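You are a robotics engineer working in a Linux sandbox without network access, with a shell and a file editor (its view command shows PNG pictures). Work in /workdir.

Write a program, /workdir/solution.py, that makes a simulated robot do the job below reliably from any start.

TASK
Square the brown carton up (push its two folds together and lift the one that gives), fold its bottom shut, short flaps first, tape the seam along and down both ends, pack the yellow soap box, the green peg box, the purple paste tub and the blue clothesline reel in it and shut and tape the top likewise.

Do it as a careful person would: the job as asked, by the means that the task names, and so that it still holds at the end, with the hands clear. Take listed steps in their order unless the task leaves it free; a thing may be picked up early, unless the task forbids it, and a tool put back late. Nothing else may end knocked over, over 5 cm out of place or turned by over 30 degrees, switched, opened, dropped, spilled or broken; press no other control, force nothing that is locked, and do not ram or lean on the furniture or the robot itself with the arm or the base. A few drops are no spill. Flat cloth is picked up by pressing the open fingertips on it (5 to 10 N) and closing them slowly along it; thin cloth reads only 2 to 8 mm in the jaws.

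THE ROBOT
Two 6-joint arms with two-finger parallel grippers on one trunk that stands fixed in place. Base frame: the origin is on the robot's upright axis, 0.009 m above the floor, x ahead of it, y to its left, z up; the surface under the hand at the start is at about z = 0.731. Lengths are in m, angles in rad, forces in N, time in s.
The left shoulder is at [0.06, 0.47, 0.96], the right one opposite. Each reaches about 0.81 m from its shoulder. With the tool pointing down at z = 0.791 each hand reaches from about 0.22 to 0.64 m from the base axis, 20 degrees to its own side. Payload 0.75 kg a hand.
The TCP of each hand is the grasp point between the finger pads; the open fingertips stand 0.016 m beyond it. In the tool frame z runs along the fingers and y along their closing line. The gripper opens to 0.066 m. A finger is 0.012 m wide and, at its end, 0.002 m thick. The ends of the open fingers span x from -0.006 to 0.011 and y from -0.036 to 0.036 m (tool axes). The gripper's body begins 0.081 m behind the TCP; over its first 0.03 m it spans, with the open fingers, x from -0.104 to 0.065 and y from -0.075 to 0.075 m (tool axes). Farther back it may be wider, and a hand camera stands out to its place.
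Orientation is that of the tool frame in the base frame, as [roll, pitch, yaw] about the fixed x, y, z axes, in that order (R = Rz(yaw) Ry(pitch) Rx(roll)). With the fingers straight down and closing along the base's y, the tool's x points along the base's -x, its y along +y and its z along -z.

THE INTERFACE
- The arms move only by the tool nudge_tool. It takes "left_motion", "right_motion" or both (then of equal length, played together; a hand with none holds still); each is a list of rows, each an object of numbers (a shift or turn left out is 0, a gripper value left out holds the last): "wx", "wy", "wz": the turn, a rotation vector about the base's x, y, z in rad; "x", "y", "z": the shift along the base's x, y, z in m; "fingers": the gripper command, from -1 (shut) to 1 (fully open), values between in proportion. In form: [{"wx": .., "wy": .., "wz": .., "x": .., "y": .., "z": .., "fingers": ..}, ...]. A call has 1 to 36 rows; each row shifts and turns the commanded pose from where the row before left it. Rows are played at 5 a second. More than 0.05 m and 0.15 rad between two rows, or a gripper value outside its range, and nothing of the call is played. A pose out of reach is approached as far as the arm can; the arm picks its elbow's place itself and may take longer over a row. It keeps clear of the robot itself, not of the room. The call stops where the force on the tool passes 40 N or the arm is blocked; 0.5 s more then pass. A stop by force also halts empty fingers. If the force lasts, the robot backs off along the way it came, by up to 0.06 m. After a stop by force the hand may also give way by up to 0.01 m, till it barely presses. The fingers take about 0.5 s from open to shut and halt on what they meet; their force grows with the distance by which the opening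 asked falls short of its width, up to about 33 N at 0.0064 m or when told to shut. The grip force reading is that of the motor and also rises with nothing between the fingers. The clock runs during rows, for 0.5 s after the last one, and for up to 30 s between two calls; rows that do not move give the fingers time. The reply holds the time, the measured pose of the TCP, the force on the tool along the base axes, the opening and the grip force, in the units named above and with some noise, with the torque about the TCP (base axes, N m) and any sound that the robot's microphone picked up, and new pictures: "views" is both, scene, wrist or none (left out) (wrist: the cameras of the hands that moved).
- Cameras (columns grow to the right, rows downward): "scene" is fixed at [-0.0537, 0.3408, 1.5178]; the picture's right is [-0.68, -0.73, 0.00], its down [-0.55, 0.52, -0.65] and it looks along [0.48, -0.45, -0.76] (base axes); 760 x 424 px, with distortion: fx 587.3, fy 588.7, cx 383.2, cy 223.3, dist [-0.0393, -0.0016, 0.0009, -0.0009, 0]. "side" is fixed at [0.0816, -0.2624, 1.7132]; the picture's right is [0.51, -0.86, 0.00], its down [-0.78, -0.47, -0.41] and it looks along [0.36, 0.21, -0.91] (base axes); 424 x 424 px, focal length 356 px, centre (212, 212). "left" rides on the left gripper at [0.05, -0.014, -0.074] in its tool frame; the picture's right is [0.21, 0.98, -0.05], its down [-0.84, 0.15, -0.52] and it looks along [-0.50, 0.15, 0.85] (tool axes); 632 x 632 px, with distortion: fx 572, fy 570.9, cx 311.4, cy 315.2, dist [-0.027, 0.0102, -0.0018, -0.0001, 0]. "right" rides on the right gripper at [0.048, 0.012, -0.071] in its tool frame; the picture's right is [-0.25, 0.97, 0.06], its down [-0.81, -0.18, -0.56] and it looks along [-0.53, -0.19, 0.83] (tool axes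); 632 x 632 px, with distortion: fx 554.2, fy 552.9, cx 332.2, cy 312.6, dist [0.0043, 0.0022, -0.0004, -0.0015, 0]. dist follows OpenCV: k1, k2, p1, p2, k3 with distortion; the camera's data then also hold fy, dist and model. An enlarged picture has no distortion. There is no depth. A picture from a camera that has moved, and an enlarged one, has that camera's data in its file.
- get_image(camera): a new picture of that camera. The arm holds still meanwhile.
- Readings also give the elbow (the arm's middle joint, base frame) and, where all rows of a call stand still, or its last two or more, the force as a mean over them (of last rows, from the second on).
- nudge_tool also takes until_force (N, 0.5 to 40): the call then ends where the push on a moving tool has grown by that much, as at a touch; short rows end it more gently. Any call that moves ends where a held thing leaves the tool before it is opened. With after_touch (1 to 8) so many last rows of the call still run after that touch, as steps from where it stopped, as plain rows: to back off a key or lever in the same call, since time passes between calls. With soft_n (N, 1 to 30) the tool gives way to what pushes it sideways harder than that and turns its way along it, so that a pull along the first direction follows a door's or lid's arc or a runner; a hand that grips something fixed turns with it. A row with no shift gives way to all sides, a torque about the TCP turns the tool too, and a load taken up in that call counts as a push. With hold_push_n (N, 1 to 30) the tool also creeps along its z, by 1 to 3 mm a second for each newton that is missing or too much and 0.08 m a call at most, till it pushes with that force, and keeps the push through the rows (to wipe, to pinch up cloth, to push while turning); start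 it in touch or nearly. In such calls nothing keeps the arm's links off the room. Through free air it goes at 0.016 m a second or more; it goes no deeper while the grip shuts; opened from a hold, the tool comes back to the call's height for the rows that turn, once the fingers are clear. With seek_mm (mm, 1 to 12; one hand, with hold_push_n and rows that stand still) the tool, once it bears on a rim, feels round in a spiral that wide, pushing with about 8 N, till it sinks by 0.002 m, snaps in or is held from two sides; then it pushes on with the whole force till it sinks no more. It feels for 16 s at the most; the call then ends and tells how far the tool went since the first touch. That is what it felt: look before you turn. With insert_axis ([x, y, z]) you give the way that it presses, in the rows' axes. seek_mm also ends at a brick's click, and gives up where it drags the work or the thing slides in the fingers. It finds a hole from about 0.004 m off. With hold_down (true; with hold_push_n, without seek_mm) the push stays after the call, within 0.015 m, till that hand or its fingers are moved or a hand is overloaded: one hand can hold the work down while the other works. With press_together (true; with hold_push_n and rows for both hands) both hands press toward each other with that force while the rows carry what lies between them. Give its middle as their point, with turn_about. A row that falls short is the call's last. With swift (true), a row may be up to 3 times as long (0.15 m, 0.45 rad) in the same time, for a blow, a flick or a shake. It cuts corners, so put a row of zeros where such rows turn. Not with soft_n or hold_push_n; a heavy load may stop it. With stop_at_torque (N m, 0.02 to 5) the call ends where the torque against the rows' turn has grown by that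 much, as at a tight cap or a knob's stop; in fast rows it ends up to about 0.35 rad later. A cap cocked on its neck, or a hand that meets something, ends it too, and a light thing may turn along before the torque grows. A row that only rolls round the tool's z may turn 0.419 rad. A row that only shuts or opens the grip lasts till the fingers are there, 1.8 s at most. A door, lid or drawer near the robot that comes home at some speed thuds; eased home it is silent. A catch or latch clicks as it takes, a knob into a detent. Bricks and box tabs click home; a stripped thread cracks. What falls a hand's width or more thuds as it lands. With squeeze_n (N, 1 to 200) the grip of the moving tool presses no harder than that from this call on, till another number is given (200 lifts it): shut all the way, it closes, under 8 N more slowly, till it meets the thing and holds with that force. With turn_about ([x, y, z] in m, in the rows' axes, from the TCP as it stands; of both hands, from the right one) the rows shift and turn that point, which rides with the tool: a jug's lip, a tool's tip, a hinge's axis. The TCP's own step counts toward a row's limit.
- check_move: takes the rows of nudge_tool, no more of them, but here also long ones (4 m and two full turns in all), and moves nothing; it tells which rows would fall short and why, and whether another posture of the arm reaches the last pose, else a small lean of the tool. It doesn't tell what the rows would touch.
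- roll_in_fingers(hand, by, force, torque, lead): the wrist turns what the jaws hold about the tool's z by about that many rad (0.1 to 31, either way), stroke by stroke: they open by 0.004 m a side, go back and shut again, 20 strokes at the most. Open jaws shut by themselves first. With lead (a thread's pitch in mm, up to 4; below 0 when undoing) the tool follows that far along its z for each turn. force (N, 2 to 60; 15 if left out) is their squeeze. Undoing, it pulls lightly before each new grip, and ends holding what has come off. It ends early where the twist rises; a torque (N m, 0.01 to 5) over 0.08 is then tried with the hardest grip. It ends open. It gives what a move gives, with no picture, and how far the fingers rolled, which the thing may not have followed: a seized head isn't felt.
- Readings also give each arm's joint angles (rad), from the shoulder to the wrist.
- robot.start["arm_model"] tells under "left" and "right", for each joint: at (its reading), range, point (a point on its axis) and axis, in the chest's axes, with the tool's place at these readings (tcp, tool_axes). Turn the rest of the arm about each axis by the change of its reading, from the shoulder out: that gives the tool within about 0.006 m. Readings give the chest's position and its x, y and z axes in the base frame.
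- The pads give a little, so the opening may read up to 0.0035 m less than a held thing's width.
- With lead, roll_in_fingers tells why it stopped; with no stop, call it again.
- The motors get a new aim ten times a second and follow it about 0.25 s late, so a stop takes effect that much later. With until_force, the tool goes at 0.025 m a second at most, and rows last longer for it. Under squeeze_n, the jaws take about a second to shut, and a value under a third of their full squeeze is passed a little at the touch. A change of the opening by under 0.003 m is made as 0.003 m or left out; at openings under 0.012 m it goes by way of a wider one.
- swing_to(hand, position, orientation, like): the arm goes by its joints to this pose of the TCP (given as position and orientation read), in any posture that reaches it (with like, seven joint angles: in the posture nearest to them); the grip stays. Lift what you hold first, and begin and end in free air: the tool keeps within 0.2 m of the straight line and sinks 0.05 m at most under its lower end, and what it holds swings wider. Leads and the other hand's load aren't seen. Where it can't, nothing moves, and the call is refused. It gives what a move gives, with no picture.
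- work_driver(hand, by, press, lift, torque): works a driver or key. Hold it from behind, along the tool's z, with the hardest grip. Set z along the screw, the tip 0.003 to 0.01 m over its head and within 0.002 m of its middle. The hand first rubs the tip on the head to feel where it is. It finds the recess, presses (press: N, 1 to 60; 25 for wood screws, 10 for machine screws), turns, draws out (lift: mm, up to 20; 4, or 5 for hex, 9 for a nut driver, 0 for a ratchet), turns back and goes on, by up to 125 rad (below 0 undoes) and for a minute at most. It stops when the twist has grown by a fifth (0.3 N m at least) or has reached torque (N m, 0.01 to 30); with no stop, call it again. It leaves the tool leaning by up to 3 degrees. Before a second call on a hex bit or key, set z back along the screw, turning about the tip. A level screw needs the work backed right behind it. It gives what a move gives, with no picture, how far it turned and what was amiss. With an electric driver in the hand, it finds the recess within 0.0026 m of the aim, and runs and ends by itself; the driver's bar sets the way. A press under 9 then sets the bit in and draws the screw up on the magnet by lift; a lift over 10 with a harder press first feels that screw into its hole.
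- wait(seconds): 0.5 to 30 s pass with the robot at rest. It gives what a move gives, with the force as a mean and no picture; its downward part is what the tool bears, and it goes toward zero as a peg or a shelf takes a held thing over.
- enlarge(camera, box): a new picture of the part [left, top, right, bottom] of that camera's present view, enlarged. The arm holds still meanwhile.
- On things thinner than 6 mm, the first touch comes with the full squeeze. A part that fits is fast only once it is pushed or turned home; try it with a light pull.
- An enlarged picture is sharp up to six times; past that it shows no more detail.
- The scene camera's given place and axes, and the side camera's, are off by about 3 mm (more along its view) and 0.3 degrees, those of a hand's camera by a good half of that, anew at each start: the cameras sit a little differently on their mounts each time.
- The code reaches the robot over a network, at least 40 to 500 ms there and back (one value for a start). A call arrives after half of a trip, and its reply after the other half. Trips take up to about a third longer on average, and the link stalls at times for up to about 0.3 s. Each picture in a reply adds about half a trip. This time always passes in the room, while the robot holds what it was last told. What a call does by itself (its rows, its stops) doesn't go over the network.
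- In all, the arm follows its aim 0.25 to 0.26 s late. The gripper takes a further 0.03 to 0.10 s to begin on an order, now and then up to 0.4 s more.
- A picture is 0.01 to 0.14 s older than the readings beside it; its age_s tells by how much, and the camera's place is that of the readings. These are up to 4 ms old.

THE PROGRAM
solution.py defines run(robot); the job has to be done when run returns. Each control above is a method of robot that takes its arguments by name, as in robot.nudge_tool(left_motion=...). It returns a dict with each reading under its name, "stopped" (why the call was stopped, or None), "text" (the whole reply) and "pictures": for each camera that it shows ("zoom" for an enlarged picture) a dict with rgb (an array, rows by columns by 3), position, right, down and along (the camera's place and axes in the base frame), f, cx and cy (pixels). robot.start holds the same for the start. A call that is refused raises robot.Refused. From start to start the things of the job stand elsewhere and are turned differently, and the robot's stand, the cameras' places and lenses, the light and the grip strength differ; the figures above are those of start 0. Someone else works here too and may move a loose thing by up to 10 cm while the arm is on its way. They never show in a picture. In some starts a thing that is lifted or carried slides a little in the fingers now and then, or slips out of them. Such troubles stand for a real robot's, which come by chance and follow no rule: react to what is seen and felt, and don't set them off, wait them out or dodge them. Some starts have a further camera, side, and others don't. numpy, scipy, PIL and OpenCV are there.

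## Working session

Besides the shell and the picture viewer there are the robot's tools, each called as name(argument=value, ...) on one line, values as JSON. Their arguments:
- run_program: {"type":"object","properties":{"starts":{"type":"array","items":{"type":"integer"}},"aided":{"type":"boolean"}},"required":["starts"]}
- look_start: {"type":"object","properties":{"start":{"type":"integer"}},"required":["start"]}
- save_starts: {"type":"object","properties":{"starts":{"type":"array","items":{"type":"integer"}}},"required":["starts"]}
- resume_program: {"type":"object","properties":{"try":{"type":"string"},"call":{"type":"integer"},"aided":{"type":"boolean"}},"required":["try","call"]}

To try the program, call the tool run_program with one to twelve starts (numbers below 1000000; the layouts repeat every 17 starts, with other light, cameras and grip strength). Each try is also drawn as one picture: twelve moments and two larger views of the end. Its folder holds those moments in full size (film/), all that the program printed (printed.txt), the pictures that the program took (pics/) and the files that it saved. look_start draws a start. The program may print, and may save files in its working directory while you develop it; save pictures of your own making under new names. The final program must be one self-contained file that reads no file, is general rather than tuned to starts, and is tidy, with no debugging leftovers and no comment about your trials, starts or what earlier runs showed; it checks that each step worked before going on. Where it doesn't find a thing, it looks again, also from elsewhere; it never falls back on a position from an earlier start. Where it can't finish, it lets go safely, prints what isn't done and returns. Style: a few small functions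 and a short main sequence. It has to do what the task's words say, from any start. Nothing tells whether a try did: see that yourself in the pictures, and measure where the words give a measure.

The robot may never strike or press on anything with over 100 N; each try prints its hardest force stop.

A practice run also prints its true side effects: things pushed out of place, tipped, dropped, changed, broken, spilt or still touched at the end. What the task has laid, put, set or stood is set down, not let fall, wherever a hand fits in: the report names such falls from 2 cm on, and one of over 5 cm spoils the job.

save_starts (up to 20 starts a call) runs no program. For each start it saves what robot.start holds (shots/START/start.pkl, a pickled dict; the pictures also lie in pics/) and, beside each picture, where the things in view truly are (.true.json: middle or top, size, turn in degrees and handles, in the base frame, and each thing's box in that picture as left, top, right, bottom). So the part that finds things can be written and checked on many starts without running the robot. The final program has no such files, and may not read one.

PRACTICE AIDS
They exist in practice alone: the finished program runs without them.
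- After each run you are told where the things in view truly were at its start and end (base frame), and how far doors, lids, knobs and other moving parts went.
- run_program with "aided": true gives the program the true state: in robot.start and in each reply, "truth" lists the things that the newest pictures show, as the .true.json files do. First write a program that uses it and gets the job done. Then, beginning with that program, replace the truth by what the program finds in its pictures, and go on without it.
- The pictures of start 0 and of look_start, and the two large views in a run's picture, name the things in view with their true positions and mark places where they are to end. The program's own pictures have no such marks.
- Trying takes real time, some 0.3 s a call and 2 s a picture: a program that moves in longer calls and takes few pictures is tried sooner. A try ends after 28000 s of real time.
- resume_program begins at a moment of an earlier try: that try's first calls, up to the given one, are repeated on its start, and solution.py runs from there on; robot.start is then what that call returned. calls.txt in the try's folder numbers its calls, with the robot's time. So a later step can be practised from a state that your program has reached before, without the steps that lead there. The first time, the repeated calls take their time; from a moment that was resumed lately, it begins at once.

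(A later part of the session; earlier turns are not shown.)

```bash
cd /workdir && cat dev/job2.py
```

```text
from job1 import *

# ---------------------------------------------------------------- folding the flaps

FAR, LEFT, NEAR, RIGHT = range(4)
ON_FLAPS, ON_BOTTOM = .187, .105


def flap(K, which, angle):
    """A flap's frame: x points outward, y along the hinge and z along the flap."""
    return K @ pose(R=rot(Z, 90 * which)) @ pose((.12, 0, -.004) if which % 2 else (.085, 0, 0), rot(Y, -angle))


def see_carton(bench, *flaps):
    """Looks at the standing carton, whose flaps should be at the given angles; gives its pose."""
    carton = bench.things['carton']
    carton.form[1:1 + len(flaps)] = flaps
    bench.look(carton, (3, 8, 8, 8, 8))
    return carton.T


def push_strokes(K, side):
    """The edge of the lower pad pushes a short flap down."""
    def stroke(turn, roll, lever):
        poses = []
        for angle, off in [(0, .035)] + [(a, .003) for a in (0, 0, 8, 16, 24, 32, 40, 50, 60, 70, 80, 90, 96, 75, 50)] + [(40, .03)]:
            R = K[:3, :3] @ aim(turn - 90 * side, min(35, 28 + .7 * angle), roll)
            poses.append(tip_at(place(flap(K, 2 - side, angle), (off, -.038 * side, lever)) + .02 * R[:, 1] * np.sign(R[2, 1]), R))
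        return poses
    return [(abs(turn) / 20 + 200 * (.064 - lever), stroke(side * turn, side * roll, lever))
            for (turn, roll), lever in product(((0, -90), (0, 90), (-15, -90), (-15, 90), (10, -90)), (.064, .056))]


def crease_strokes(K):
    """The jaws straddle the right wall and squeeze its flap against it."""
    way = ((0, 100), (8, 50), (13, 30), (19, 12), (19, -2), (20, -14), (20, -23), (19, -30), (16, -33), (13, -36), (13, -38),
           (13, -38), (22, -25), (22, 100))
    return [(abs(tilt - 5) / 5, [K @ tip_at(vec(24, y - 122, z - 4) / 1000, rot(Y, -25) @ rot(X, -tilt) @ aim(90, 90, 90)) for y, z in way])
            for tilt in (5, 15, -5)]


def turn_strokes(K, side):
    """The fingers pinch the end of a long flap and turn it down."""
    def stroke(down, roll):
        T = tip_at((0, .097, .072 - down * 2e-4), aim(-90, down, roll))
        poses = [flap(K, 1 - side, angle) @ T for angle in (0, 10, 20, 30, 40, 50, 60, 70, 78, 80, 59 - 9 * side)]
        return [poses[0] @ pose(-.05 * Z)] + poses + [poses[-1] @ pose(-.05 * Z)]
    return [(abs(down - 10) / 10, stroke(down, roll)) for down, roll in product((-10, 0, 10, 20), (0, 180))]


def seam_strokes(K):
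    """The open left fingers come down astride the seam."""
    return [(abs(turn) / 10 + abs(down - 40) / 10,
             [K @ tip_at((0, .07, z), aim(turn - 90, down)) for z in (.1, .07, .06, .045, .03, .015, .006)])
            for turn, down in product((0, -15, 15, -30), (25, 33, 40, 50))]


def crease(bench, K):
    """Folds the right short flap over so far and so long that it stays down."""
    stroke = bench.go('right', crease_strokes(K), .066)
    bench.move(dict(right=stroke[1:2]))
    for part, opening in ((stroke[2:6], .044), (stroke[6:9], .026)):
        bench.follow(dict(right=part))
        bench.grip(dict(right=opening))
    bench.follow(dict(right=stroke[9:-2]))
    bench.note('deep')  # dev
    bench.rest(60)
    bench.grip(dict(right=.066))
    bench.move(dict(right=stroke[-2:-1]), push=dict(right=NONE))
    bench.move(dict(right=stroke[-1:]))


def turn_down(bench, K, hand):
    """Turns a long flap nearly shut and keeps hold of it; gives the rest of the stroke."""
    stroke = bench.go(hand, turn_strokes(K, bench.arms[hand].side), .04)
    bench.follow({hand: stroke[1:2] * 2}, 3)
    bench.grip({hand: 0})
    bench.press({hand: bench.arms[hand].push - 2 * Z})
    bench.follow({hand: stroke[2:-2]}, 4)
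    return stroke[-2:]


def hold_seam(bench, stroke):
    """The left hand presses the long flaps down and stays there."""
    bench.follow(dict(left=stroke), 10)
    bench.press(dict(left=-10 * Z))
    print('   seam lag', np.round(bench.lag('left') * 1e3))  # dev
    see_carton(bench, 90, 90, 90)
    bench.arms['left'].holds_seam = True


def fold_shut(bench):
    """Folds the upper flaps shut, the short ones first, and leaves the left hand holding the seam down."""
    K = keep_in_reach(bench)
    strokes = {hand: bench.go(hand, push_strokes(K, arm.side), .04) for hand, arm in bench.arms.items()}
    bench.move({hand: strokes[hand][1:2] for hand in HANDS}, .05)
    bench.follow({hand: strokes[hand][2:-3] for hand in HANDS})
    bench.note('short')  # dev
    bench.rest(20)
    bench.move(dict(right=strokes['right'][-3:-1]), .05, push=dict(right=NONE))
    bench.move(dict(right=strokes['right'][-1:]), .05)
    bench.leave('right', K, (0, -.03, .04))
    crease(bench, see_carton(bench, 0, 95, 0, 55))
    near = turn_down(bench, see_carton(bench, 0, 95, 0, 95), 'right')
    bench.leave('left', K, (0, 0, .02), (0, .13, .03))
    far = turn_down(bench, see_carton(bench, 0, 90, 80), 'left')
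    bench.rest(60)
    bench.move(dict(left=far[:1], right=near[:1]), .06, push=dict(left=NONE))
    bench.grip(dict(left=.03))
    bench.move(dict(left=far[1:]))
    hold = bench.go('left', seam_strokes(see_carton(bench, 48, 90, 68)), .066)
    bench.follow(dict(left=hold[1:5]))
    bench.press(dict(right=NONE))
    bench.grip(dict(right=.016))
    bench.move(dict(right=near[1:]), .06)
    hold_seam(bench, hold[5:])


# ---------------------------------------------------------------- taping

def gun_grip(slant=30):
    """The tool's pose on the gun. The more the fingers slant along the handle, the firmer they hold it."""
    return pose(.048 * X, rot(Y, -slant) @ aim(0, 90, 180)) @ pose(.006 * Z)


def gun_strokes(G, held, spare=0):
    """The fingers come down on the handle and tip the gun up on its nose, first letting it swivel to the slant of `held`."""
    corners, pivot = np.vstack(gun_shape()['red orange yellow']) - .005 * Z, pose(.048 * X)
    inward = unit(vec(*Arm('right').shoulder[:2], G[2, 3]) - G[:3, 3])

    def stroke(slant, turn, shift, way, tip):
        swivel = rot(Y, np.degrees(np.arcsin(held[0, 2])) - slant)
        tips = [*blend(pose(), pose(R=swivel), (0, .5)), *blend(pose(R=swivel), pose(R=rot(rot(Z, way) @ Y, tip)), (0, .3, .6, 1))]
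        poses = [pose(shift * (1 - T[2, 2])) @ G @ pivot @ pose(R=rot(Z, turn)) @ T @ inv(pivot) for T in tips]
        poses = [pose((G[2, 3] - .029 + spare * (.3 - T[2, 0]) - place(T, corners)[:, 2].min()) * Z) @ T @ grip
                 for T, grip in zip(poses, blend(gun_grip(slant), held, (0, .5, 1, 1, 1, 1)))]
        return [pose(.08 * Z) @ poses[0]] + poses + [pose(.04 * Z) @ poses[-1]]
    return [(abs(slant - 20) / 40 + abs(turn) / 10 + 4 * norm(shift - .15 * G[:3, 0]) + abs(way) / 100 + (72 - tip) / 10,
             stroke(slant, turn, shift, way, tip))
            for slant, turn, shift, way, tip in product((0, 15, 28), (0, 8, -8, 16, -16), (.15 * G[:3, 0], NONE, .3 * inward, -.25 * inward),
                                                        (0, 40, -40), (72, 55))]


def gun_poses(K, held, places):
    """Tool poses from the roller's place on the carton and the gun's elevation and swing."""
    def tool(y, z, elevation, swing=0):
        R = rot(Z, swing) @ rot(X, elevation) @ np.transpose([-Y, Z, -X])
        return K @ pose((0, y, z), R) @ pose(-ROLLER) @ held
    return [tool(*numbers) for numbers in places]


def right_end_strokes(K, held):
    def stroke(e):
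        dabs = ((-.156, -.028, e), (-.13, -.04, e), (-.152, .002, e), (-.13, -.009, e), (-.152, 0, e))
        return gun_poses(K, held, [(-.17, .04, 105), *dabs, (-.145, .034, e), (-.11, .036, 100)])
    return [((130 - e) / 10, stroke(e)) for e in (130, 120, 108)]


def top_strokes(K, held, first=0):
    way = [(-.1, .034), (-.1, .018)] + [(y, .0145) for y in np.linspace(-.075, .106, 8)]
    return [(abs(e - 91) / 6, gun_poses(K, held, [(y, z, e) for y, z in way[first:]])) for e in (91, 84, 98, 76)]


def left_end_strokes(K, held):
    def stroke(e, swing):
        way = ((.125, .028, 68), (.146, .024, 48), (.147, -.014, e + 10), (.13, -.015, e), (.13, -.032, e), (.13, -.048, e + 4),
               (.146, -.046, e + 14), (.135, -.046, 58), (.16, -.045, 58), (.15, .06, 75))
        return gun_poses(K, held, [(*numbers, swing) for numbers in way])
    return [((e - 5) / 10 + swing / 1.5, stroke(e, swing)) for e, swing in product((5, 10, 15, 21, 28, 35), (0, 3, 6))]


def steady_strokes(K):
    """One left finger presses on the far flap, as near to the carton's middle as the gun's way allows."""
    def stroke(spot, R):
        return [K @ tip_at((*spot, z) - .033 * R[:, 1], R) for z in (.03, .004)]
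    return [(25 * spot[1] + abs(down - 25) / 20, stroke(spot, aim(turn - 90, down, roll))) for spot, turn, down, roll in product(
        ((.055, .02), (.065, .04), (.068, .065), (.068, .095)), (-8, -19, -30), (16, 25, 35), (-120, -105))]


def hoist_strokes(G, sign):
    """The fingers raise the end of the handle till the gun hangs from them; `sign` is that of their y in the gun's axes."""
    def stroke(first, last, shift):
        turned = level(G @ pose(R=rot(Z, 90 - 90 * sign)), 0)[:3, :3] @ aim(0, 90)
        way = [(0, .08, first), (0, 0, first)] + [(a, 0, first + (last - first) * a / 78) for a in (15, 35, 55, 68, 78)]
        return [pose(place(G, -.025 * X) + shift * (1 - cos) + (.272 * sin + .029 * (cos - 1) + up) * Z, rot(across, pitch) @ turned)
                @ pose(-.007 * Z) for a, up, pitch in way + [(78, .03, last), (78, .03, last + 30)] for cos, _, sin in rot(Y, a)[:1]]

    across, inward = np.cross(Z, G[:3, 0]), unit(vec(*Arm('right').shoulder[:2], G[2, 3]) - G[:3, 3])
    return [(abs(first) / 40 + abs(last + 15) / 60 + 3 * norm(shift - .27 * G[:3, 0]), stroke(first, last, shift))
            for first, last, shift in product((0, 25, -25), (-15, 15, -45, 40, -70), (.27 * G[:3, 0], .1 * G[:3, 0] + .1 * inward))]


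def hold_gun(bench):
    """Sees how the gun lies in the fingers; it may have swivelled round their pads or slid along them."""
    guesses = [gun_grip() @ pose((.01 - slid) * Z, rot(Y, swivel)) @ pose(-.01 * Z) for swivel, slid in product((0, -15, 15, 32), (0, .015))]
    return bench.check_grip(bench.things['gun'], ROLLER, guesses)


def find_gun(bench):
    """Looks for the gun anywhere on the table, lying on either face or standing on either edge."""
    def fitted(R):
        gun.T = pose((*spot, bench.table + max(.029, -(corners @ R[2]).min())), R)
        return bench.discover(gun, views, radius, range(0, 360, 12)), gun.T

    gun, corners = bench.things['gun'], np.vstack(gun_shape()['red orange yellow'])
    spots = [(gun.T[:2, 3], .3), ((.42, -.75), .3), ((.38, -.5), .3), ((.35, -.1), .3)]
    while spots:
        spot, radius = spots.pop(0)
        gun.T = gun.T if radius < .3 else pose((spot[0] - .1, spot[1], bench.table))
        with suppress(Failed):
            bench.watch('right', gun, down=60, distance=.35 + radius / 2)
        views = bench.views(gun, False)
        sure, gun.T = max(map(fitted, (np.eye(3), rot(X, 180), rot(Y, -21) @ rot(X, -90), rot(Y, -7) @ rot(X, 90))), key=lambda seen: seen[0])
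        bench.show(gun, f'found {sure:.2f} up{gun.T[2, 1:3].round()}')  # dev
        if sure > .65 and radius < .3:
            return
        if sure > .4 and radius == .3:
            spots.insert(0, (gun.T[:2, 3], .15))
    raise Failed('the gun is not to be seen')


def hoist_gun(bench):
    """Lets the gun dangle from the end of its handle and lays it down right side up where it is easy to take."""
    def laying(G):
        return [(cost, poses[:0:-1]) for cost, poses in hoist_strokes(G, sign)[::2]]

    def costs(G):
        yield bench.crowding(gun, .03)
        yield bench.rate('right', laying(G), .05, ('gun',))
        yield bench.rate('right', gun_strokes(G, gun_grip()), .05, ('gun',), 0)

    gun = bench.things['gun']
    sign = min((1, -1), key=lambda s: bench.rate('right', hoist_strokes(gun.T, s), .05, ('gun',), .003))
    G = bench.best_place(gun, [(5 * np.hypot(x, y) + abs(turn) / 60, pose((x, y, 0)) @ gun.home @ pose(R=rot(Z, turn)))
                               for x, y, turn in product((0, -.06, .06), (0, -.06, .06), (0, -30, 30))], costs)
    stroke = bench.approach('right', gun, lambda: hoist_strokes(gun.T, sign), .05)
    if not grip_handle(bench, stroke[1]):
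        raise Failed('the gun cannot be gripped')
    bench.carry('right', gun, .3)
    bench.move(dict(right=stroke[2:]), .08, push=dict(right=NONE))
    across = sign * bench.tool('right')[:3, 1]
    gun.T = pose(place(bench.tool('right'), .007 * Z) - .025 * Z, np.transpose([-Z, across, np.cross(across, Z)]))
    bench.carry('right', gun, .4)
    bench.check_grip(gun)
    lay_gun(bench, bench.go('right', laying(G), but=('table',), enough=-1), G)


def topple_gun(bench):
    """Pushes over a gun that stands on edge, right side up if there is room for that."""
    gun = bench.things['gun']
    sides = [(1 + side, gun.T @ pose(.08 * side * Z)) for side in (-1, 1)]
    way = (bench.best_place(gun, sides, lambda _: iter([bench.crowding(gun, .01)])) - gun.T)[:3, 3]
    top = place(gun.T, ROLL) + .03 * Z
    with suppress(Failed):
        bench.drag('right', gun, place(inv(gun.T), top - .7 * way), top + .4 * way, 0)


def right_gun(bench):
    """Finds a gun that may have fallen, and tips, slides or turns it over till it can be taken."""
    gun = bench.things['gun']
    for _ in range(5):
        find_gun(bench)
        print('   costs', bench.rate('right', gun_strokes(gun.T, gun_grip()), .05, ('gun',), 0), bench.rate('right', hoist_strokes(gun.T, 1) + hoist_strokes(gun.T, -1), .05, ('gun',), .003))  # dev
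        if abs(gun.T[2, 2]) < .5:
            topple_gun(bench)
        elif gun.T[2, 2] > 0 and bench.rate('right', gun_strokes(gun.T, gun_grip()), .05, ('gun',), 0) < 5:
            return
        elif bench.rate('right', hoist_strokes(gun.T, 1) + hoist_strokes(gun.T, -1), .05, ('gun',), .003) < 5:
            hoist_gun(bench)
        else:
            top, way = place(gun.T, ROLL) + .027 * Z, shorten(place(gun.home - gun.T, ROLL), .1)
            bench.drag('right', gun, place(inv(gun.T), top), top + way, 9)
    raise Failed('the gun lies where it cannot be taken')


def grip_handle(bench, T):
    """Lowers the right hand to T and shuts it loosely; if the handle is not there, it draws back and gives False."""
    bench.follow(dict(right=[pose(.035 * Z) @ T]), 3)
    if bench.follow(dict(right=[pose(.005 * Z) @ T, T]), 3, .04) and norm(bench.lag('right')) < .01:
        bench.grip(dict(right=0), squeeze_n=12)
        if .018 < bench.width('right') < .034:
            return True
    bench.grip(dict(right=.05), squeeze_n=200)
    bench.leave('right', pose(), .08 * Z)
    return False


def take_gun(bench):
    gun = bench.things['gun']
    if gun.astray:
        right_gun(bench)
    for _ in range(3):
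        stroke = bench.approach('right', gun, lambda: gun_strokes(gun.T, gun_grip()), .05)
        if grip_handle(bench, stroke[1]):
            break
    else:
        raise Failed('the gun cannot be gripped')
    gun.home, gun.astray = gun.T if gun.home is None else gun.home, True
< truncated lines 299-308 >
...ke, G):
    """Lowers the gun along the stroke till it rests at G, and lets go."""
    gun = bench.things['gun']
    bench.move(dict(right=stroke[1:]), .05)
    bench.follow(dict(right=[pose(-.004 * Z) @ stroke[-1]]), 2, .03, -5 * Z)
    bench.release(gun, .05, G[2, 3])
    bench.leave('right', G, .09 * Z)
    gun.T = G
    bench.look(gun)
    if norm(place(gun.T - G, .094 * X)) > .035 or abs(heading(inv(G) @ gun.T)) > 24:
        raise Failed('the gun does not lie in its place')
    gun.astray = False


def put_gun(bench, G):
    for _ in range(2):
        stroke = bench.go('right', [(cost, poses[:0:-1]) for cost, poses in gun_strokes(G, hold_gun(bench), .014)], but=(), enough=-.003)
    lay_gun(bench, stroke, G)


def roll(bench, normal, force, poses):
    """Leads the roller through the poses on a face; gives at how many of them tape was heard to unroll.

    While none is heard, it presses harder. On a wall the gun may twist down in the jaws, which prises them open
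    and lets it swivel; the wrist makes up for both.
    """
    def twisted():
        return np.clip((bench.width('right') - .0218) / .00025, 0, 16) * norm(normal[:2])

    arm, sunk, laid = bench.arms['right'], 0, []
    for T in poses:
        bench.heard, spot, sway = '', place(T, arm.push_at), T[:3, :3] @ np.cross(Z, arm.push_at)
        due = not laid or norm(spot - laid[-1]) > .024
        for _ in range(8):
            turn = twisted()
            righting = pose(R=rot(Z, np.copysign(turn, sway[2])) @ rot(np.cross(arm.push_at, Z), .25 * turn))
            bench.follow(dict(right=[pose(sunk * normal) @ T @ righting]), 3, .04, force * normal)
            give, short = normal @ arm.give() @ normal, bench.lag('right') @ normal
            slack, too_hard = np.radians(twisted() - turn) * abs(sway @ normal), short - .15 * force * give
            print(f'{force + short / give:.0f}N{(sunk - short - slack) * 1e3:.0f}t{twisted():.0f}', end=' ')  # dev
            if 'rip' in bench.heard or not due or too_hard > 0 or turn > 15 or sunk - short - slack > .014:
                sunk -= max(too_hard, 0)
                if twisted() < turn + 3:
                    break
            else:
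                sunk += np.clip(give - short, .002, .011) - slack
        laid += [spot] * ('rip' in bench.heard)
        bench.rolled(T is poses[-1])  # dev
    return len(laid)


def trim_gun(bench):
    """Sees how the gun hangs in the fingers. If it has swivelled, a looser grip lets it swing back."""
    held, here = hold_gun(bench), bench.tool('right')
    if place(held, .01 * Z)[2] > -.003:
        raise Failed('the gun has slid in the fingers')
    if held[0, 2] > gun_grip(40)[0, 2]:
        G = pose(.01 * Z) @ here @ inv(held)
        stroke = bench.onward('right', [(abs(turn) / 10, [G @ pose(.045 * Z, rot(Z, turn)) @ gun_grip(6), G @ gun_grip()])
                                        for turn in (0, 12, -12)])
        bench.move(dict(right=stroke[:1]))
        for squeeze in (12, 200):
            bench.grip(dict(right=0), squeeze_n=squeeze)
        bench.move(dict(right=stroke[1:]))
        held = hold_gun(bench)
    return held


def tape_right_end(bench):
    """Dabs the tape on the right end, low down and near the top."""
    held, K = trim_gun(bench), see_carton(bench)
    end = bench.onward('right', right_end_strokes(K, held))
    bench.move(dict(right=end[:2]))
    for on, off in (end[2:4], end[4:6]):
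        roll(bench, K[:3, 1], 4.5, [on])
        bench.move(dict(right=[off]), .05, push=dict(right=NONE))
    bench.move(dict(right=end[6:]), .06)


def tape_seam(bench):
    """Runs the gun along the seam; the left hand leaves it once the tape holds the flaps."""
    K = see_carton(bench)
    top = bench.onward('right', top_strokes(K, hold_gun(bench)))
    bench.follow(dict(right=top[:1] * 2), 3)
    if roll(bench, -Z, 8, top[1:5]) < 2:
        raise Failed('the tape does not stick')
    bench.leave('left', K, (0, 0, .04), (.12, .15, .1))
    roll(bench, -Z, 8, bench.onward('right', top_strokes(see_carton(bench), hold_gun(bench), 5)))
    bench.leave('right', K, .015 * Z)


def tape_left_end(bench):
    """Runs the gun down the left end while the left hand steadies the carton, and cuts the tape."""
    held, K = trim_gun(bench), see_carton(bench)
    end = bench.onward('right', left_end_strokes(K, held))
    bench.move(dict(right=end[:2]), .06)
    bench.follow(dict(right=end[2:3] * 2), 2, .05)
    steady = bench.go('left', steady_strokes(K), .066, enough=.02, other=bench.swept('right', end[3:7]))
    bench.follow(dict(left=steady[1:]), 3)
    bench.press(dict(left=bench.arms['left'].push - 20 * Z))
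    roll(bench, -K[:3, 1], 2.5, end[3:4])
    roll(bench, -K[:3, 1], 4.5, end[3:6])
    bench.move(dict(right=end[6:7]), .05, push=dict(right=NONE))
    bench.leave('left', K, (0, 0, .04), (.12, .15, .1))
    bench.move(dict(right=end[7:]), .06)


def tape_tints(K, view):
    """How much more orange than the card at either side each spot is, along the seam and down both ends."""
    spots = [(vec(0, y, .002), Z) for y in np.linspace(-.108, .108, 19)]
    spots += [(vec(0, .122 * side, z), side * Y) for side, z in product((-1, 1), (-.013, -.024, -.034))]
    uv = view.project(place(K, [[spot + x * X for x in (-.05, -.012, .012, .05)] for spot, _ in spots]))
    orange, eye = sample(ndimage.uniform_filter(view.chroma @ (.5, -.85), 5), uv), place(inv(K), view.T[:3, 3])
    seen = (orange > .2).all(1) & [unit(eye - spot) @ normal > .2 for spot, normal in spots]
    return orange @ (-.5, .5, .5, -.5) * seen


def is_taped(bench):
    """Looks at both ends, from more places if need be, till tape has been seen at every spot."""
    carton, tints = bench.things['carton'], 0
    for more, down in ((0, 40), (-30, 25), (30, 52)):
        for hand, turn in (('right', 40), ('left', 0)):
            end = Thing('end', partial(box_shape, 'orange'), carton.T @ pose((0, .13 * bench.arms[hand].side, -.05)), (.1, .002, .05))
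            bench.watch(hand, end, turn + more, down=down, distance=.35)
        K = see_carton(bench, 90, 90, 90)
        tints = np.maximum(tints, np.max([tape_tints(K, view) for view in bench.views(carton)], 0))
        print('   tint', *np.int32(tints * 100))  # dev
        if tints.min() > .14:
            return True
    return False


def tape(bench, rest):
    """Tapes the upper seam unless an earlier attempt has done so, and lays the gun at `rest`."""
    if bench.arms['left'].holds_seam or not is_taped(bench):
        keep_in_reach(bench)
        if not bench.arms['left'].holds_seam:
            hold_seam(bench, bench.go('left', seam_strokes(see_carton(bench)), .066)[1:])
        take_gun(bench)
        K, held = bench.things['carton'].T, gun_grip(34)
        bench.go('right', [(a + b, end + top) for (a, end), (b, top) in product(right_end_strokes(K, held), top_strokes(K, held))])
        tape_right_end(bench)
        tape_seam(bench)
        tape_left_end(bench)
    else:
        take_gun(bench)
    put_gun(bench, rest)
    if not is_taped(bench):
        raise Failed('the tape has a gap')


# ---------------------------------------------------------------- standing the carton up and turning it over

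def raise_strokes(K, site):
    """The right hand pinches the upper bottom flap of the lying carton and carries the carton upright to the site."""
    middles = blend(K @ pose(-.0505 * Z, rot(Y, 90)), site @ pose(-.0505 * Z), (.1, .3, .6, .9, 1, 1))
    way = [pose((*M[:2, 3], site[2, 3] - ON_FLAPS + up + rot(Y, angle)[0] @ (.089, 0, .1365)), M[:3, :3] @ rot(Y, angle - 90 + sag))
           @ pose(.0505 * Z) for M, angle, up, sag in zip(middles, (20, 45, 70, 90, 90, 90), (.01, .02, .03, .03, .025, 0), (0, 2, 3, 0, 0, 0))]

    def stroke(y, slant, roll):
        T = tip_at((.002, y, .05 + slant * 2e-4), aim(-90, 90 + slant, roll))
        poses = [pose(-.012 * Z) @ flap(K, FAR, -20) @ T] + [flap(W, FAR, 0) @ T for W in way]
        return [poses[0] @ pose(-.06 * Z)] + poses + [poses[-1] @ pose(-.05 * Z)]
    return [(abs(y) * 20, stroke(y, slant, roll))
            for (y, slant), roll in product(((.04, -25), (0, 0), (0, 25), (-.04, 45), (-.065, 60), (-.085, 80)), (0, 180))]


def clamp_strokes(K, site, side, over=True):
    """The hands carry the carton by its ends; if the right one is to roll it over, the left one is its pivot."""
    start, end = K @ pose(-(.064 if over else .039) * Z), site @ pose(-.039 * Z)
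    way = blend(start, end, np.linspace(0, 1, 7))
    way[:, 2, 3] = K[2, 3]

    def stroke(roll, turn):
        def grip(out, tilt, share):
            return tip_at((0, side * (.122 + out), 0), aim(turn * share - 90 * side, tilt, roll * share))

        return ([pose(.08 * Z) @ start @ grip(.03, 14, 1), start @ grip(.03, 14, 1), start @ grip(0, 14, 1)]
                + [T @ grip(0, 0 if roll else 7, 1 - i / 6) for i, T in enumerate(way)]
                + [pose(up * Z) @ end @ grip(out, 14, 0) for up, out in ((.02, 0), (0, 0), (0, .025), (.1, .03))])
    return [(abs(turn) / 5, stroke(roll, turn))
            for roll, turn in product((180, -180) if over and side < 0 else (0,), (0,) if over else (0, -15, 15, -30))]


def sites(bench, height):
    """Poses for the carton, the cheaper the better both arms reach round it."""
    return [(10 * np.hypot(x - .39, y + .21) + abs(yaw - 60 - 180 * y) / 10, pose((x, y, bench.table + height), rot(Z, yaw)))
            for x, y, yaw in product(np.arange(.33, .48, .02), np.arange(-.29, -.08, .02), range(0, 40, 5))]


def working_costs(bench, K):
    """The costs of shutting and taping the carton where it stands at K."""
    for strokes in (left_end_strokes, right_end_strokes, top_strokes):
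        yield bench.rate('right', strokes(K, gun_grip(39)), .026, ('carton', 'gun'))
    yield bench.rate('right', crease_strokes(K), .066)
    for hand, strokes in product(HANDS, (push_strokes, turn_strokes)):
        yield bench.rate(hand, strokes(K, bench.arms[hand].side), .04, ('carton', *GOODS))


def stand_up(bench):
    """Stands the carton bottom up and square where the arms can work on it."""
    def costs(K):
        yield bench.crowding(carton, .02, .03)
        yield from working_costs(bench, K)
        yield bench.rate('right', raise_strokes(start, K), .05)
        yield bench.rate('right', grasps, .05, ('gun',), 0)
        for hand, arm in bench.arms.items():
            yield bench.rate(hand, [(0, poses[:10]) for _, poses in clamp_strokes(K, K, arm.side)], .025, ('carton', 'gun'))

    carton = bench.things['carton']
    start, grasps = carton.T, gun_strokes(bench.things['gun'].T, gun_grip())
    site = bench.best_place(carton, sites(bench, ON_FLAPS), costs)
    stroke = bench.approach('right', carton, lambda: raise_strokes(carton.T, site), .05)
    bench.move(dict(right=stroke[1:2]), .06)
    bench.grip(dict(right=0))
    bench.move(dict(right=stroke[2:-2]), .07)
    carton.T = pose(.02 * Z) @ site
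    bench.watch('left', carton, down=60)
    bench.look(carton, (3, 4), (.02, .02, .01, .05, .05, .1))
    grip = inv(level(carton.T, site[2, 3])) @ stroke[-2]
    tipped = site @ pose((-.087, 0, -ON_FLAPS - .002), rot(Y, -4)) @ pose((.087, 0, ON_FLAPS))
    bench.move(dict(right=[pose(.015 * Z) @ tipped @ grip, tipped @ grip]), .04)
    carton.T = tipped
    for _ in range(4):
        bench.look(carton, (3, 4), (.02, .02, .005, .02, .03, .1))
        if abs(carton.form[0]) < 1:
            break
        grip = pose(-np.clip(carton.form[0], -6, 6) * .003 * Y) @ grip
        bench.move(dict(right=[tipped @ grip]), .03)
    bench.move(dict(right=[site @ grip]), .03)
    bench.grip(dict(right=.05))
    bench.leave('right', bench.tool('right'), (0, 0, -.05))
    carton.T = site
    see_carton(bench, 0)


def tape_bottom(bench):
    """Tapes the bottom and lays the gun where it is out of the way of the hand that turns the carton over."""
    def costs(G):
        yield bench.crowding(gun, .03)
        yield min(bench.rate('right', clamp_strokes(K, pose((ON_BOTTOM - ON_FLAPS) * Z) @ K, -1), .05, enough=.025), 30)
        yield bench.rate('right', gun_strokes(G, gun_grip()), .05, ('gun',), 0)

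    gun, K = bench.things['gun'], bench.things['carton'].T
    home = gun.T if gun.home is None else gun.home
    shifts = [vec(x, y, 0) for x, y in product(np.arange(-.15, .16, .05), np.arange(-.2, .01, .05))]
    tape(bench, bench.best_place(gun, [(5 * norm(shift), pose(shift) @ home) for shift in shifts], costs))


def tape_top(bench):
    tape(bench, bench.things['gun'].home)


def is_packed(bench, good):
    corners = place(inv(bench.things['carton'].T), good.corners())
    return (np.abs(corners.mean(0)[:2]) < (.075, .11)).all() and corners[:, 2].max() < -.005


def carry_carton(bench, over):
    """Takes the carton between both hands to where they can work on it, and on the way turns it over or not."""
    def costs(site):
        yield bench.crowding(carton, .015, .03, packed)
        for hand, arm in bench.arms.items():
            yield bench.rate(hand, clamp_strokes(K, site, arm.side, over), .025, ('carton', *packed))
        yield from working_costs(bench, site)

    def both(first, last):
        return {hand: strokes[hand][first:last] for hand in HANDS}

    def clamp(T, down=0):
        return {hand: -10 * arm.side * T[:3, 1] - down * Z for hand, arm in bench.arms.items()}

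    carton, K = bench.things['carton'], see_carton(bench)
    packed = [name for name in GOODS if is_packed(bench, bench.things[name])]
    before, after = carton.form, vec(-carton.form[0], 0, 0, 0, 0, 90) if over else carton.form
    try:
        carton.form = after
        site = bench.best_place(carton, sites(bench, ON_BOTTOM if after[5] else ON_FLAPS), costs)
    finally:
        carton.form = before
    strokes = {hand: bench.go(hand, clamp_strokes(K, site, arm.side, over), .05 * (hand == 'right'), ('carton', *packed))
               for hand, arm in bench.arms.items()}
    bench.move(both(1, 2))
    bench.follow({hand: blend(*strokes[hand][1:3], (.8, 1)) for hand in HANDS}, 2)
    bench.press(clamp(K))
    bench.move(both(3, 4), .06)
    bench.move(both(4, 10), .08, push=clamp(site))
    bench.note('180')  # dev
    bench.move(both(10, 11), .08)
    bench.move(both(11, 12), .03, push=clamp(site, 2))
    bench.press(dict(left=NONE, right=NONE))
    bench.move(both(12, 14), .08)
    carton.T, carton.form = site, after
    shift = see_carton(bench) @ inv(K)
    for good in map(bench.things.get, packed):
        good.T = shift @ good.T


def keep_in_reach(bench):
    """Brings the carton back if it has been shoved to where the arms cannot work on it; gives its pose."""
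    K = see_carton(bench)
    print('   reach', round(sum(working_costs(bench, K)), 1))  # dev
    if sum(working_costs(bench, K)) > 9:
        if bench.arms['left'].holds_seam:
            bench.leave('left', K, .1 * Z)
            see_carton(bench, 53, 90, 53)
        carry_carton(bench, False)
    return bench.things['carton'].T
```

```bash
cd /workdir && dev/d 1 4 2>&1 | tail -40
```

```text
1 carton [370 -150] -4 3.0 [0 1.2 .1]
 park right -24 square_up open_walls
carton [410 -230] 20 6.1 [0 1.9 .1 0 0 .3 .1 0 1.9 .4 .8 .1 0]
 reach 4.4
 seam lag [0 0 0]
 gun [585 -608] 55 1.7 [0 .6 .6]
 reach 4.6
 carton [410 -210] 20 4.1 [0 .1 .1 2.3 .1 .1 0 .8 .1 .1 .1]
 hard soap .1
 soap b [400 40] -150 2.0 [0 1.7 .2]
 hard peg .1
 peg bo [360 0] 90 1.3 [0 1.1 .2]
 hard past 1.1
 paste [360 0] 30 2.1 [0 1 1.1]
 hard clot 1.1
 clothe [360 0] 0 2.0 [0 .9 1.1]
 reach 3.7
 seam lag [0 0 0]
 reach 3.7
 73 s
4 carton [442 -177] 23 3.7 [0 .7 .2]
carton [370 -130] 35 15.5 [0 2.8 .2 .1 .1 .8 .1 0 2.1 1.9 6.2 .1 .1]
 reach 6.1
 seam lag [0 0 0]
 gun [665 -469] 31 7.4 [0 1.1 6.2]
 reach 6.1
 carton [450 -190] 20 6.9 [0.2 .1 .5 3.8 .1 0 0 .4 .1 .1 .4]
 hard soap .1
 soap b [360 0] 180 1.9 [0 1.7 .2]
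 hard peg .0
 peg bo [360 0] 0 1.2 [0 1.1 .1]
 hard past .0
 hard past .0
 paste [360 0] 150 1.1 [0 1 .1]
 hard clot .1
 clothe [360 0] 180 1.4 [0 1.3 .1]
 reach 5.0
 seam lag [0 0 0]
 reach 5.0
 113 s
```

```bash
cd /workdir && cat dev/job1.py dev/job3.py
```

```text
from vision import *

# ---------------------------------------------------------------- surveying the table

def bed(carton):
    """The frame on the table amid the wall on which the carton lies; x points away from the robot."""
    return carton.T @ pose(rot(Z, carton.form[0]) @ vec(-.085, 0, -.0505) - .004 * X, rot(Y, 90))


def lying(carton, angle):
    """The pose and form of the lying carton if its walls are opened by the angle."""
    opened = Thing(carton.name, carton_shape, carton.T, np.r_[angle - 90, carton.form[1:]])
    return bed(carton) @ inv(bed(opened)) @ carton.T, opened.form


def survey(bench):
    """Finds the things of the job, and the errors of the arms and cameras."""
    first = list(bench.first.values())
    carton = Thing('carton', carton_shape, pose(SHELF_EDGE + (.17, -.2, -.088), rot(Y, -90)), (-88, 0, 0, 0, 0, 0))
    bench.discover(carton, first, .25, range(-48, 49, 8))
    F = bed(carton)
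    bench.table = F[2, 3]
    board = Thing('board', board_shape, F @ pose((.08, .27, 0)), (.28, .183), [carton])
    leaflet = Thing('leaflet', leaflet_shape, F @ pose((.23, -.06, 0)), (), [carton, board])
    bench.discover(board, first, .15, range(-30, 31, 10))
    bench.discover(leaflet, first, .14, range(-24, 25, 6))
    carton.rivals = [board]
    bench.find('right', carton, .1, range(-24, 25, 8))
    views = []
    for hand, (turn, roll, down, distance) in product(HANDS, ((35, 90, 55, .4), (0, 160, 45, .4), (-35, -90, 55, .4),
                                                              (0, -30, 65, .28), (20, 45, 50, .28), (0, 0, 45, .45))):
        bench.watch(hand, carton, turn, roll, down, distance)
        views.append(bench.view(hand))
    if bench.calibrate(views + [bench.view(camera, carton) for camera in bench.fixed]) < SURE:
        raise Failed('the cameras do not agree on the carton')
    F = bed(carton)
    bench.table = board.T[2, 3] = leaflet.T[2, 3] = F[2, 3]
    gun = Thing('gun', gun_shape, F @ pose((-.05, -.43, .029)))
    bench.find('right', gun, .2, range(-90, 91, 8))
    bench.find('left', board, .03, (-8, 0, 8), (.01, .01))
    views += [bench.view(camera) for camera in bench.first]
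    leaflet.fit(views, ON_TABLE)
    bench.map_table(views)
    carton.rivals, gun.backdrop = [board, gun], [carton, board, leaflet]
    views = bench.views(board)
    for name, (shape, size) in GOODS.items():
        if bench.discover(Thing(name, shape, board.T @ pose(.012 * Z), size), views, .2, range(0, 180, 15)) < SURE:
            bench.find('left', Thing(name, shape, board.T @ pose(.012 * Z), size), .25, range(0, 180, 15))


# ---------------------------------------------------------------- squaring the carton up

def blade(side, down, slant, roll):
    """Shut fingers as a blade along a fold, leaning away from it to the side and slanted toward the robot."""
    return aim(-90 * side, down) @ rot(X, -side * slant) @ rot(Z, roll)


def stop_strokes(F):
    """The left fingertips push the left fold along the table, and later make way for the rising wall."""
    def stroke(x, down, slant, roll, rise):
        way = [(vec(x, y, z + abs(slant) * 1e-4), down) for y, z in ((.131, .05), (.131, .018), (.131, .004), (.107, .004), (.114, .006))]
        way += [((x, .108, .006) + rot(X, -a) @ (0, -rise * part, .006), min(down, 138 - a)) for a, part in ((70, .5), (80, 1), (90, 1))]
        return [F @ tip_at(p, blade(1, lean, slant, roll)) for p, lean in way + [((x, .155, .07), 48), ((x, .29, .13), 48)]]
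    return [(30 * rise - 15 * x + abs(slant) / 60 + (70 - down) / 32, stroke(x, down, slant, roll, rise))
            for x, down, slant, roll, rise in product((0, -.035, -.06), (70, 62, 54), (0, 15, -15, 30, 42), (-90, 90), (.01, .035))]


def lift_strokes(F, angle):
    """The right fingertips feel the table, take the right fold and, lying in its groove, lead it up and over."""
    def stroke(x, down, slant, roll):
        def fold(a):
            return vec(x, -.132, .0095 if a else .0053 + (down - 60) * 1.2e-4) - .171 * rot(X, -max(a, angle)) @ Y
        way = [(vec(x, -.303, z), down) for z in (.05, .012, .004 + slant * 1e-4)]
        way += [(fold(0), down), (fold(14), down), (fold(14), 48)]
        way += [(fold(a), np.interp(a, (40, 90), (48, 70))) for a in range(20, 131, 10)]
        return [F @ tip_at(p, blade(-1, lean, slant, roll)) for p, lean in way]
    return [(abs(x) * 30 + slant / 30 + (down - 60) / 14, stroke(x, down, slant, roll))
            for x, down, slant, roll in product((0, -.03, .03), (60, 67, 74, 82), (0, 15, 30), (90, -90))]


def make_room(bench, carton):
    """Slides the flat carton under a fingertip to where both hands get at its folds."""
    def costs(_):
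        yield max(bench.crowding(Thing('carton', carton_shape, *lying(carton, angle)), .012, .06) for angle in (2, 12, 30, 130))
        yield bench.rate('left', stop_strokes(bed(carton)), 0, ('carton', 'table'), .015)
        yield bench.rate('right', lift_strokes(bed(carton), 2), 0, ('carton', 'table'), .012)

    F = bed(carton)
    places = [(10 * np.hypot(x, y) + abs(turn) / 20 + 1.5 * any((x, y, turn)),
               pose((x, y, 0)) @ F @ pose(R=rot(Z, turn)) @ inv(F) @ carton.T)
              for x, y, turn in product((0, -.012, .012, -.03, .03, -.06, .06), np.arange(-3, 4) * .02, (0, -9, 9, -18, 18))]
    goal, spots = bench.best_place(carton, places, costs), place(inv(carton.T) @ F, [(0, .04, .011), (0, -.21, .011)])
    for _ in range(4):
        offs = norm(place(goal - carton.T, spots), axis=1)
        if offs.max() < .009:
            return
        bench.drag('right', carton, spots[offs.argmax()], place(goal, spots[offs.argmax()]), 6)


def open_walls(bench, carton, higher):
    """Pushes the folds together, lifts the right one and holds the walls beyond square till they will stay square."""
    def squeeze(angle, force, share=1.):
        push = F[:3, :3] @ rot(X, -angle) @ vec(force * skew, force, min(angle / 20, 4))
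        return dict(left=-share * push * (1, 1, 0) - 5 * Z * (angle == 0), right=push)

    for _ in range(3):
        F = bed(carton)
        stop = bench.go('left', stop_strokes(F), 0, ('carton', 'table'), .012)
        lift = bench.go('right', lift_strokes(F, carton.form[0] + 90), 0, ('carton', 'table'), .012)
        if bench.look(carton) < .004:
            break
    skew = place(stop[2] - lift[2], .016 * Z) @ F[:3, 0] / .41
    bench.follow(dict(left=stop[1:2], right=lift[1:2]), 2)
    bench.follow(dict(left=stop[2:3], right=lift[2:3]), 2, .02, -10 * Z)
    stop = list(pose(-np.clip(bench.lag('left'), -.004, .004) * Z) @ stop)
    lift = list(pose((higher - bench.lag('right')) * Z) @ lift)
    print('felt', 1e3 * bench.lag('left')[2:], 1e3 * bench.lag('right')[2:], end=' ')  # dev
    bench.move(dict(right=lift[3:4]), push=dict(right=NONE))
    bench.settle('right')
    bench.follow(dict(left=stop[3:4] * 2), 6, .03, -2.5 * Z)
    bench.note('pushed')  # dev
    bench.move(dict(left=stop[4:5], right=[bench.tool('right')]), .03, push=squeeze(0, 8))
    bench.move(dict(right=lift[4:6]), .05)
    bench.press(squeeze(0, 16))
    bench.note('16N')  # dev
    bench.move(dict(left=stop[4:5], right=lift[6:9]), .05, push=squeeze(40, 14))
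    bench.note('40')  # dev
    bench.move(dict(left=stop[4:5], right=lift[9:11]), .05, push=squeeze(60, 16, .5))
    bench.move(dict(left=stop[5:8], right=lift[11:14]), .05, push=squeeze(90, 16, 0))
    bench.move(dict(left=stop[8:]))
    bench.note('90')  # dev
    bench.move(dict(right=lift[14:]), .05, push=dict(right=-8 * Z))
    bench.rest(60)
    bench.move(dict(right=lift[16:13:-1]), .05, push=dict(right=-5 * Z))
    bench.move(dict(right=[pose(.04 * Z) @ lift[13]]), .02, push=dict(right=NONE))


def see_lying(bench, carton):
    """Sees where the lying carton is and how far it is open."""
    def fitted(angle):
        carton.T, carton.form = guesses[angle]
        spread = (.02, .02, .01, 0, 0, .1, 8 * (angle > 2))
        return bench.discover(carton, views, .12, (-8, 0, 8)) and carton.fit(views, spread), carton.T, carton.form

    guesses = {angle: lying(carton, angle) for angle in (2, 10, 35, 60, 90)}
    carton.T, carton.form = guesses[90]
    bench.watch('left', carton, -35, down=35)
    views = bench.views(carton, False)
    _, carton.T, carton.form = max(map(fitted, guesses), key=lambda seen: seen[0])
    if carton.form[0] < -83:
        fitted(2)
    bench.show(carton, 'square')  # dev


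def square_up(bench):
    carton = bench.things['carton']
    for higher in (0, -.002, .002):
        if carton.form[0] < -83:
            make_room(bench, carton)
        open_walls(bench, carton, higher)
        see_lying(bench, carton)
        if abs(carton.form[0]) < 12:
            return
    raise Failed('the carton does not stay square')
from job2 import *

# ---------------------------------------------------------------- packing

SLOTS = {'soap box': (-.048, .066), 'peg box': (.042, .06), 'paste tub': (.042, -.022), 'clothesline reel': (-.048, -.016)}


def grip_on(turn, tilt, pitch):
    """A grip across a good, in its frame: turned, tilted toward one finger and pitched about the closing line."""
    R = rot(Z, turn) @ rot(X, tilt) @ rot(Y, pitch) @ aim(0, 90)
    return tip_at(.008 * R[:, 2] * (1, 1, 0) + max(.015, .004 + .033 * abs(R[2, 1])) * Z, R)


def down_to(T, height=.07):
    return [pose(height * Z) @ T, T]


def turns_of(good):
    return range(0, 360, 180 if len(good.form) == 3 else 30)


def slot_of(bench, good):
    """Where a good is let go; it leans toward the middle, since only there the hand fits in."""
    x, y = SLOTS[good.name]
    return bench.things['carton'].T @ pose((x, y, -.085), rot(Y, -555 * x) @ rot(Z, 90))


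def packing_grips(bench, good):
    """The grips, with their costs, with which the right hand best reaches into the carton; it takes a box toward one end."""
    def grip(turn, pitch):
        return pose(rot(Z, turn) @ X * max(good.form[0] / 2 - .03, 0)) @ grip_on(turn, 0, pitch)

    blocks = bench.room('carton', *GOODS) + list(bench.things['carton'].blocks(False))
    rated = [(abs(pitch) / 30 + bench.choose('right', [(0, down_to(slot_of(bench, good) @ grip(turn, pitch), .21))],
                                             blocks, good.form[-2] + .012, None, .008)[0], turn, pitch)
             for turn, pitch in product((0, 180), (0, -8, 8, -15, 15, -22, 22))]
    return [(cost, grip(turn, pitch)) for (cost, _, pitch), turn in product(sorted(rated)[:4], turns_of(good))]


def ground(bench, T):
    """The height of the board, of the carton's bottom or of the table under T."""
    return bench.table + max(height * (block_distance(level(T, bench.table)[:3, 3], bench.things[name].blocks()) < .004)
                             for name, height in (('board', .012), ('carton', .009)))


def find_good(bench, good):
    """Looks for a good that may have fallen, also onto its side, with the nearer hand first."""
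    def fitted(sizes):
        good.T, good.form = last, form[sizes]
        bench.discover(good, views, .3, range(0, 180, 15))
        good.T = level(good.T, ground(bench, good.T))
        return good.fit(views, ON_TABLE), good.T, good.form

    last, form = level(good.T, bench.table + .006), good.form
    faces = ([0, 1, 2], [0, 2, 1]) if 'box' in good.name else ([0, 1], [0, 1, 0])
    for (turn, down), hand in product(((0, 70), (35, 50)), HANDS[::1 if last[1, 3] > 0 else -1]):
        bench.watch(hand, good, turn, down=down)
        views = bench.views(good, False)
        sure, good.T, good.form = max(map(fitted, faces), key=lambda seen: seen[0])
        bench.show(good, f'found {sure:.2f}')  # dev
        if sure > SURE:
            return
        good.T, good.form = last, form
    raise Failed(f'the {good.name} is not to be seen')


def pick(bench, hand, good, grips):
    """Takes a good with the best of the grips."""
    stroke = bench.approach(hand, good, lambda: [(cost, down_to(good.T @ grip)) for cost, grip in grips], .066)
    good.home, good.astray = level(good.T, ground(bench, good.T)), True
    low = good.home @ inv(good.T) @ stroke[1]
    if not bench.follow({hand: [pose(.03 * Z) @ low, low, low]}, 2, .05) or norm(bench.lag(hand)) > .012:
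        raise Failed(f'the fingers do not get round the {good.name}')
    bench.grip({hand: 0}, squeeze_n=10)
    if abs(bench.width(hand) - good.form[-2]) > .01:
        raise Failed(f'the {good.name} is not between the fingers')
    bench.carry(hand, good, .1)
    bench.move({hand: stroke[:1]}, .08, push={hand: NONE})
    bench.check_grip(good)


def set_down(bench, good, T, height, turns=(0,)):
    """Lowers the held good from a height to the pose T and lets go."""
    hand, blocks = good.hand, bench.room('carton', *GOODS) + list(bench.things['carton'].blocks(False))
    strokes = [(0, down_to(T @ pose(R=rot(Z, turn)) @ good.grip, height)) for turn in turns]
    stroke = bench.choose(hand, strokes, blocks, bench.width(hand), None, .008)[1]
    if stroke is None:
        raise Failed(f'the {hand} hand cannot set the {good.name} down')
    goal = bench.go(hand, [(0, stroke)], enough=-1)[1] @ inv(good.grip)
    low = goal @ bench.check_grip(good)
    bench.follow({hand: [pose(z * Z) @ low for z in np.linspace(height, 0, int(height / .05) + 2)] + [low]}, 2, .08)
    bench.press({hand: NONE})
    bench.release(good, bench.width(hand) + .012, T[2, 3])
    bench.move({hand: [low @ pose(-.025 * Z), pose(height * Z) @ low @ pose(-.01 * Z)]}, .08)


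def fetching_grips(good):
    return [(abs(tilt) / 6 + abs(pitch) / 30, grip_on(turn, tilt, pitch))
            for turn, tilt, pitch in product(turns_of(good), (0, 12, -12, 22, -22), range(-45, 46, 15))]


def grip_cost(bench, hand, good, grips, T):
    """The cost of the best of the grips if the good stands at T."""
    return bench.rate(hand, [(cost, down_to(T @ grip)) for cost, grip in grips], .066, (good.name,), .003)


def hand_over(bench, good):
    """The left hand sets a good down where the right one can take it."""
    def costs(T):
        raised = T[2, 3] > bench.table
        yield bench.crowding(good, .008, but=('board',) * int(raised)) + 1000 * raised * block_distance(good.corners()[::2], board).max()
        yield grip_cost(bench, 'right', good, right_grips, T)
        yield grip_cost(bench, 'left', good, left_grips, T)

    def rated(grips, T):
        return sorted([(grip_cost(bench, 'left', good, [grip], T), grip[1]) for grip in grips], key=lambda g: g[0])

    board = list(bench.things['board'].blocks())
    left_grips, right_grips = rated(fetching_grips(good), good.T)[:8], packing_grips(bench, good)
    spot = bench.best_place(good, [(3 * np.hypot(x - .35, y), pose((x, y, bench.table + z), rot(Z, yaw))) for x, y, z, yaw in product(
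        np.arange(.28, .5, .04), np.arange(-.08, .13, .04), (0, .012), range(0, 360, 30))], costs)
    pick(bench, 'left', good, rated(left_grips, spot)[:1])
    set_down(bench, good, spot, .07)
    bench.watch('left', bench.things['carton'], 20, down=45, distance=.55)


def draw_near(bench, good):
    """Slides a good that is hard to take toward the left arm, after setting aside what is in its way."""
    def hard():
        print('   hard', good.name[:4], round(grip_cost(bench, 'left', good, fetching_grips(good), good.T), 1))  # dev
        return grip_cost(bench, 'left', good, fetching_grips(good), good.T) > 4

    for _ in range(3):
        middle, way = place(good.T, .018 * Z), .048 * unit((bench.arms['left'].shoulder - good.T[:3, 3]) * (1, 1, 0))
        for other in map(bench.things.get, GOODS):
            if other is not good and block_distance(middle + way, other.blocks()) < .04 and hard():
                hand_over(bench, other)
        if not hard():
            return
        bench.drag('left', good, place(inv(good.T), middle - way), middle + .2 * way, 0)


def put_in(bench, good):
    grips = packing_grips(bench, good)
    if grip_cost(bench, 'right', good, grips, good.T) > grips[0][0] + 1.5:
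        draw_near(bench, good)
        hand_over(bench, good)
    pick(bench, 'right', good, grips)
    see_carton(bench)
    set_down(bench, good, slot_of(bench, good), .21, turns_of(good))
    good.T = level(good.T, bench.table + .009)
    bench.watch('right', good, down=80, distance=.38)
    bench.look(good, spread=(.02, .02, .003, .05, .05, .1))
    bench.inside()  # dev


def pack(name, bench):
    """A good counts as astray from when it is first touched till it is seen in the carton."""
    for good in map(bench.things.get, GOODS):
        if good.astray:
            find_good(bench, good)
    good = bench.things[name]
    if not is_packed(bench, good):
        good.astray = True
        put_in(bench, good)
    if not is_packed(bench, good):
        raise Failed(f'the {name} is not in the carton')
    good.astray = False


# ---------------------------------------------------------------- the job

STEPS = [('finding the things', survey), ('squaring the carton up', square_up), ('standing it bottom up', stand_up),
         ('folding the bottom shut', fold_shut), ('taping the bottom', tape_bottom),
         ('turning the carton upright', partial(carry_carton, over=True)),
         *[(f'packing the {name}', partial(pack, name)) for name in SLOTS],
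         ('folding the top shut', fold_shut), ('taping the top', tape_top)]


def let_go(bench):
    """Sets down what is held where it came from, and draws the hands back unless they hold the seam."""
    for thing in filter(lambda t: t.hand, bench.things.values()):
        with suppress(Failed):
            bench.press({thing.hand: NONE})
            bench.grip({thing.hand: 0})
            if thing.name in GOODS:
                bench.check_grip(thing)
                set_down(bench, thing, thing.home, .07)
            else:
                put_gun(bench, thing.home)
        if thing.hand and bench.width(thing.hand) < .012:
            bench.release(thing, .02, thing.home[2, 3])
    for arm in filter(lambda a: not a.holds_seam, bench.arms.values()):
        with suppress(Failed):
            if not arm.mass:
                bench.grip({arm.name: min(bench.width(arm.name) + .015, .066)}, squeeze_n=200)
            if gap(arm.balls(arm.q), bench.room()) < .02:
                ways = [(100 * up, [pose(up * Z) @ arm.tool() @ pose(-back * Z)]) for up, back in ((.02, .06), (.06, .03), (.1, 0))]
                bench.press({arm.name: NONE})
                bench.move({arm.name: bench.onward(arm.name, ways)})


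def attempt(bench, step, tries=5):
    """Does a step, and again if it did not work; gives what went wrong at the last try, or None."""
    for _ in range(tries):
        try:
            return step(bench)
        except (Failed, bench.robot.Refused) as error:
            trouble = error
            bench.failed(error)  # dev
            let_go(bench)
    return trouble


def run(robot):
    bench = Bench(robot)
    for i, (_, step) in enumerate(STEPS):
        trouble = attempt(bench, step)
        if trouble:
            bench.arms['left'].holds_seam = False
            let_go(bench)
            print(f'Stopped because {trouble}. Not done:', '; '.join(words for words, _ in STEPS[i:]))
            return
```

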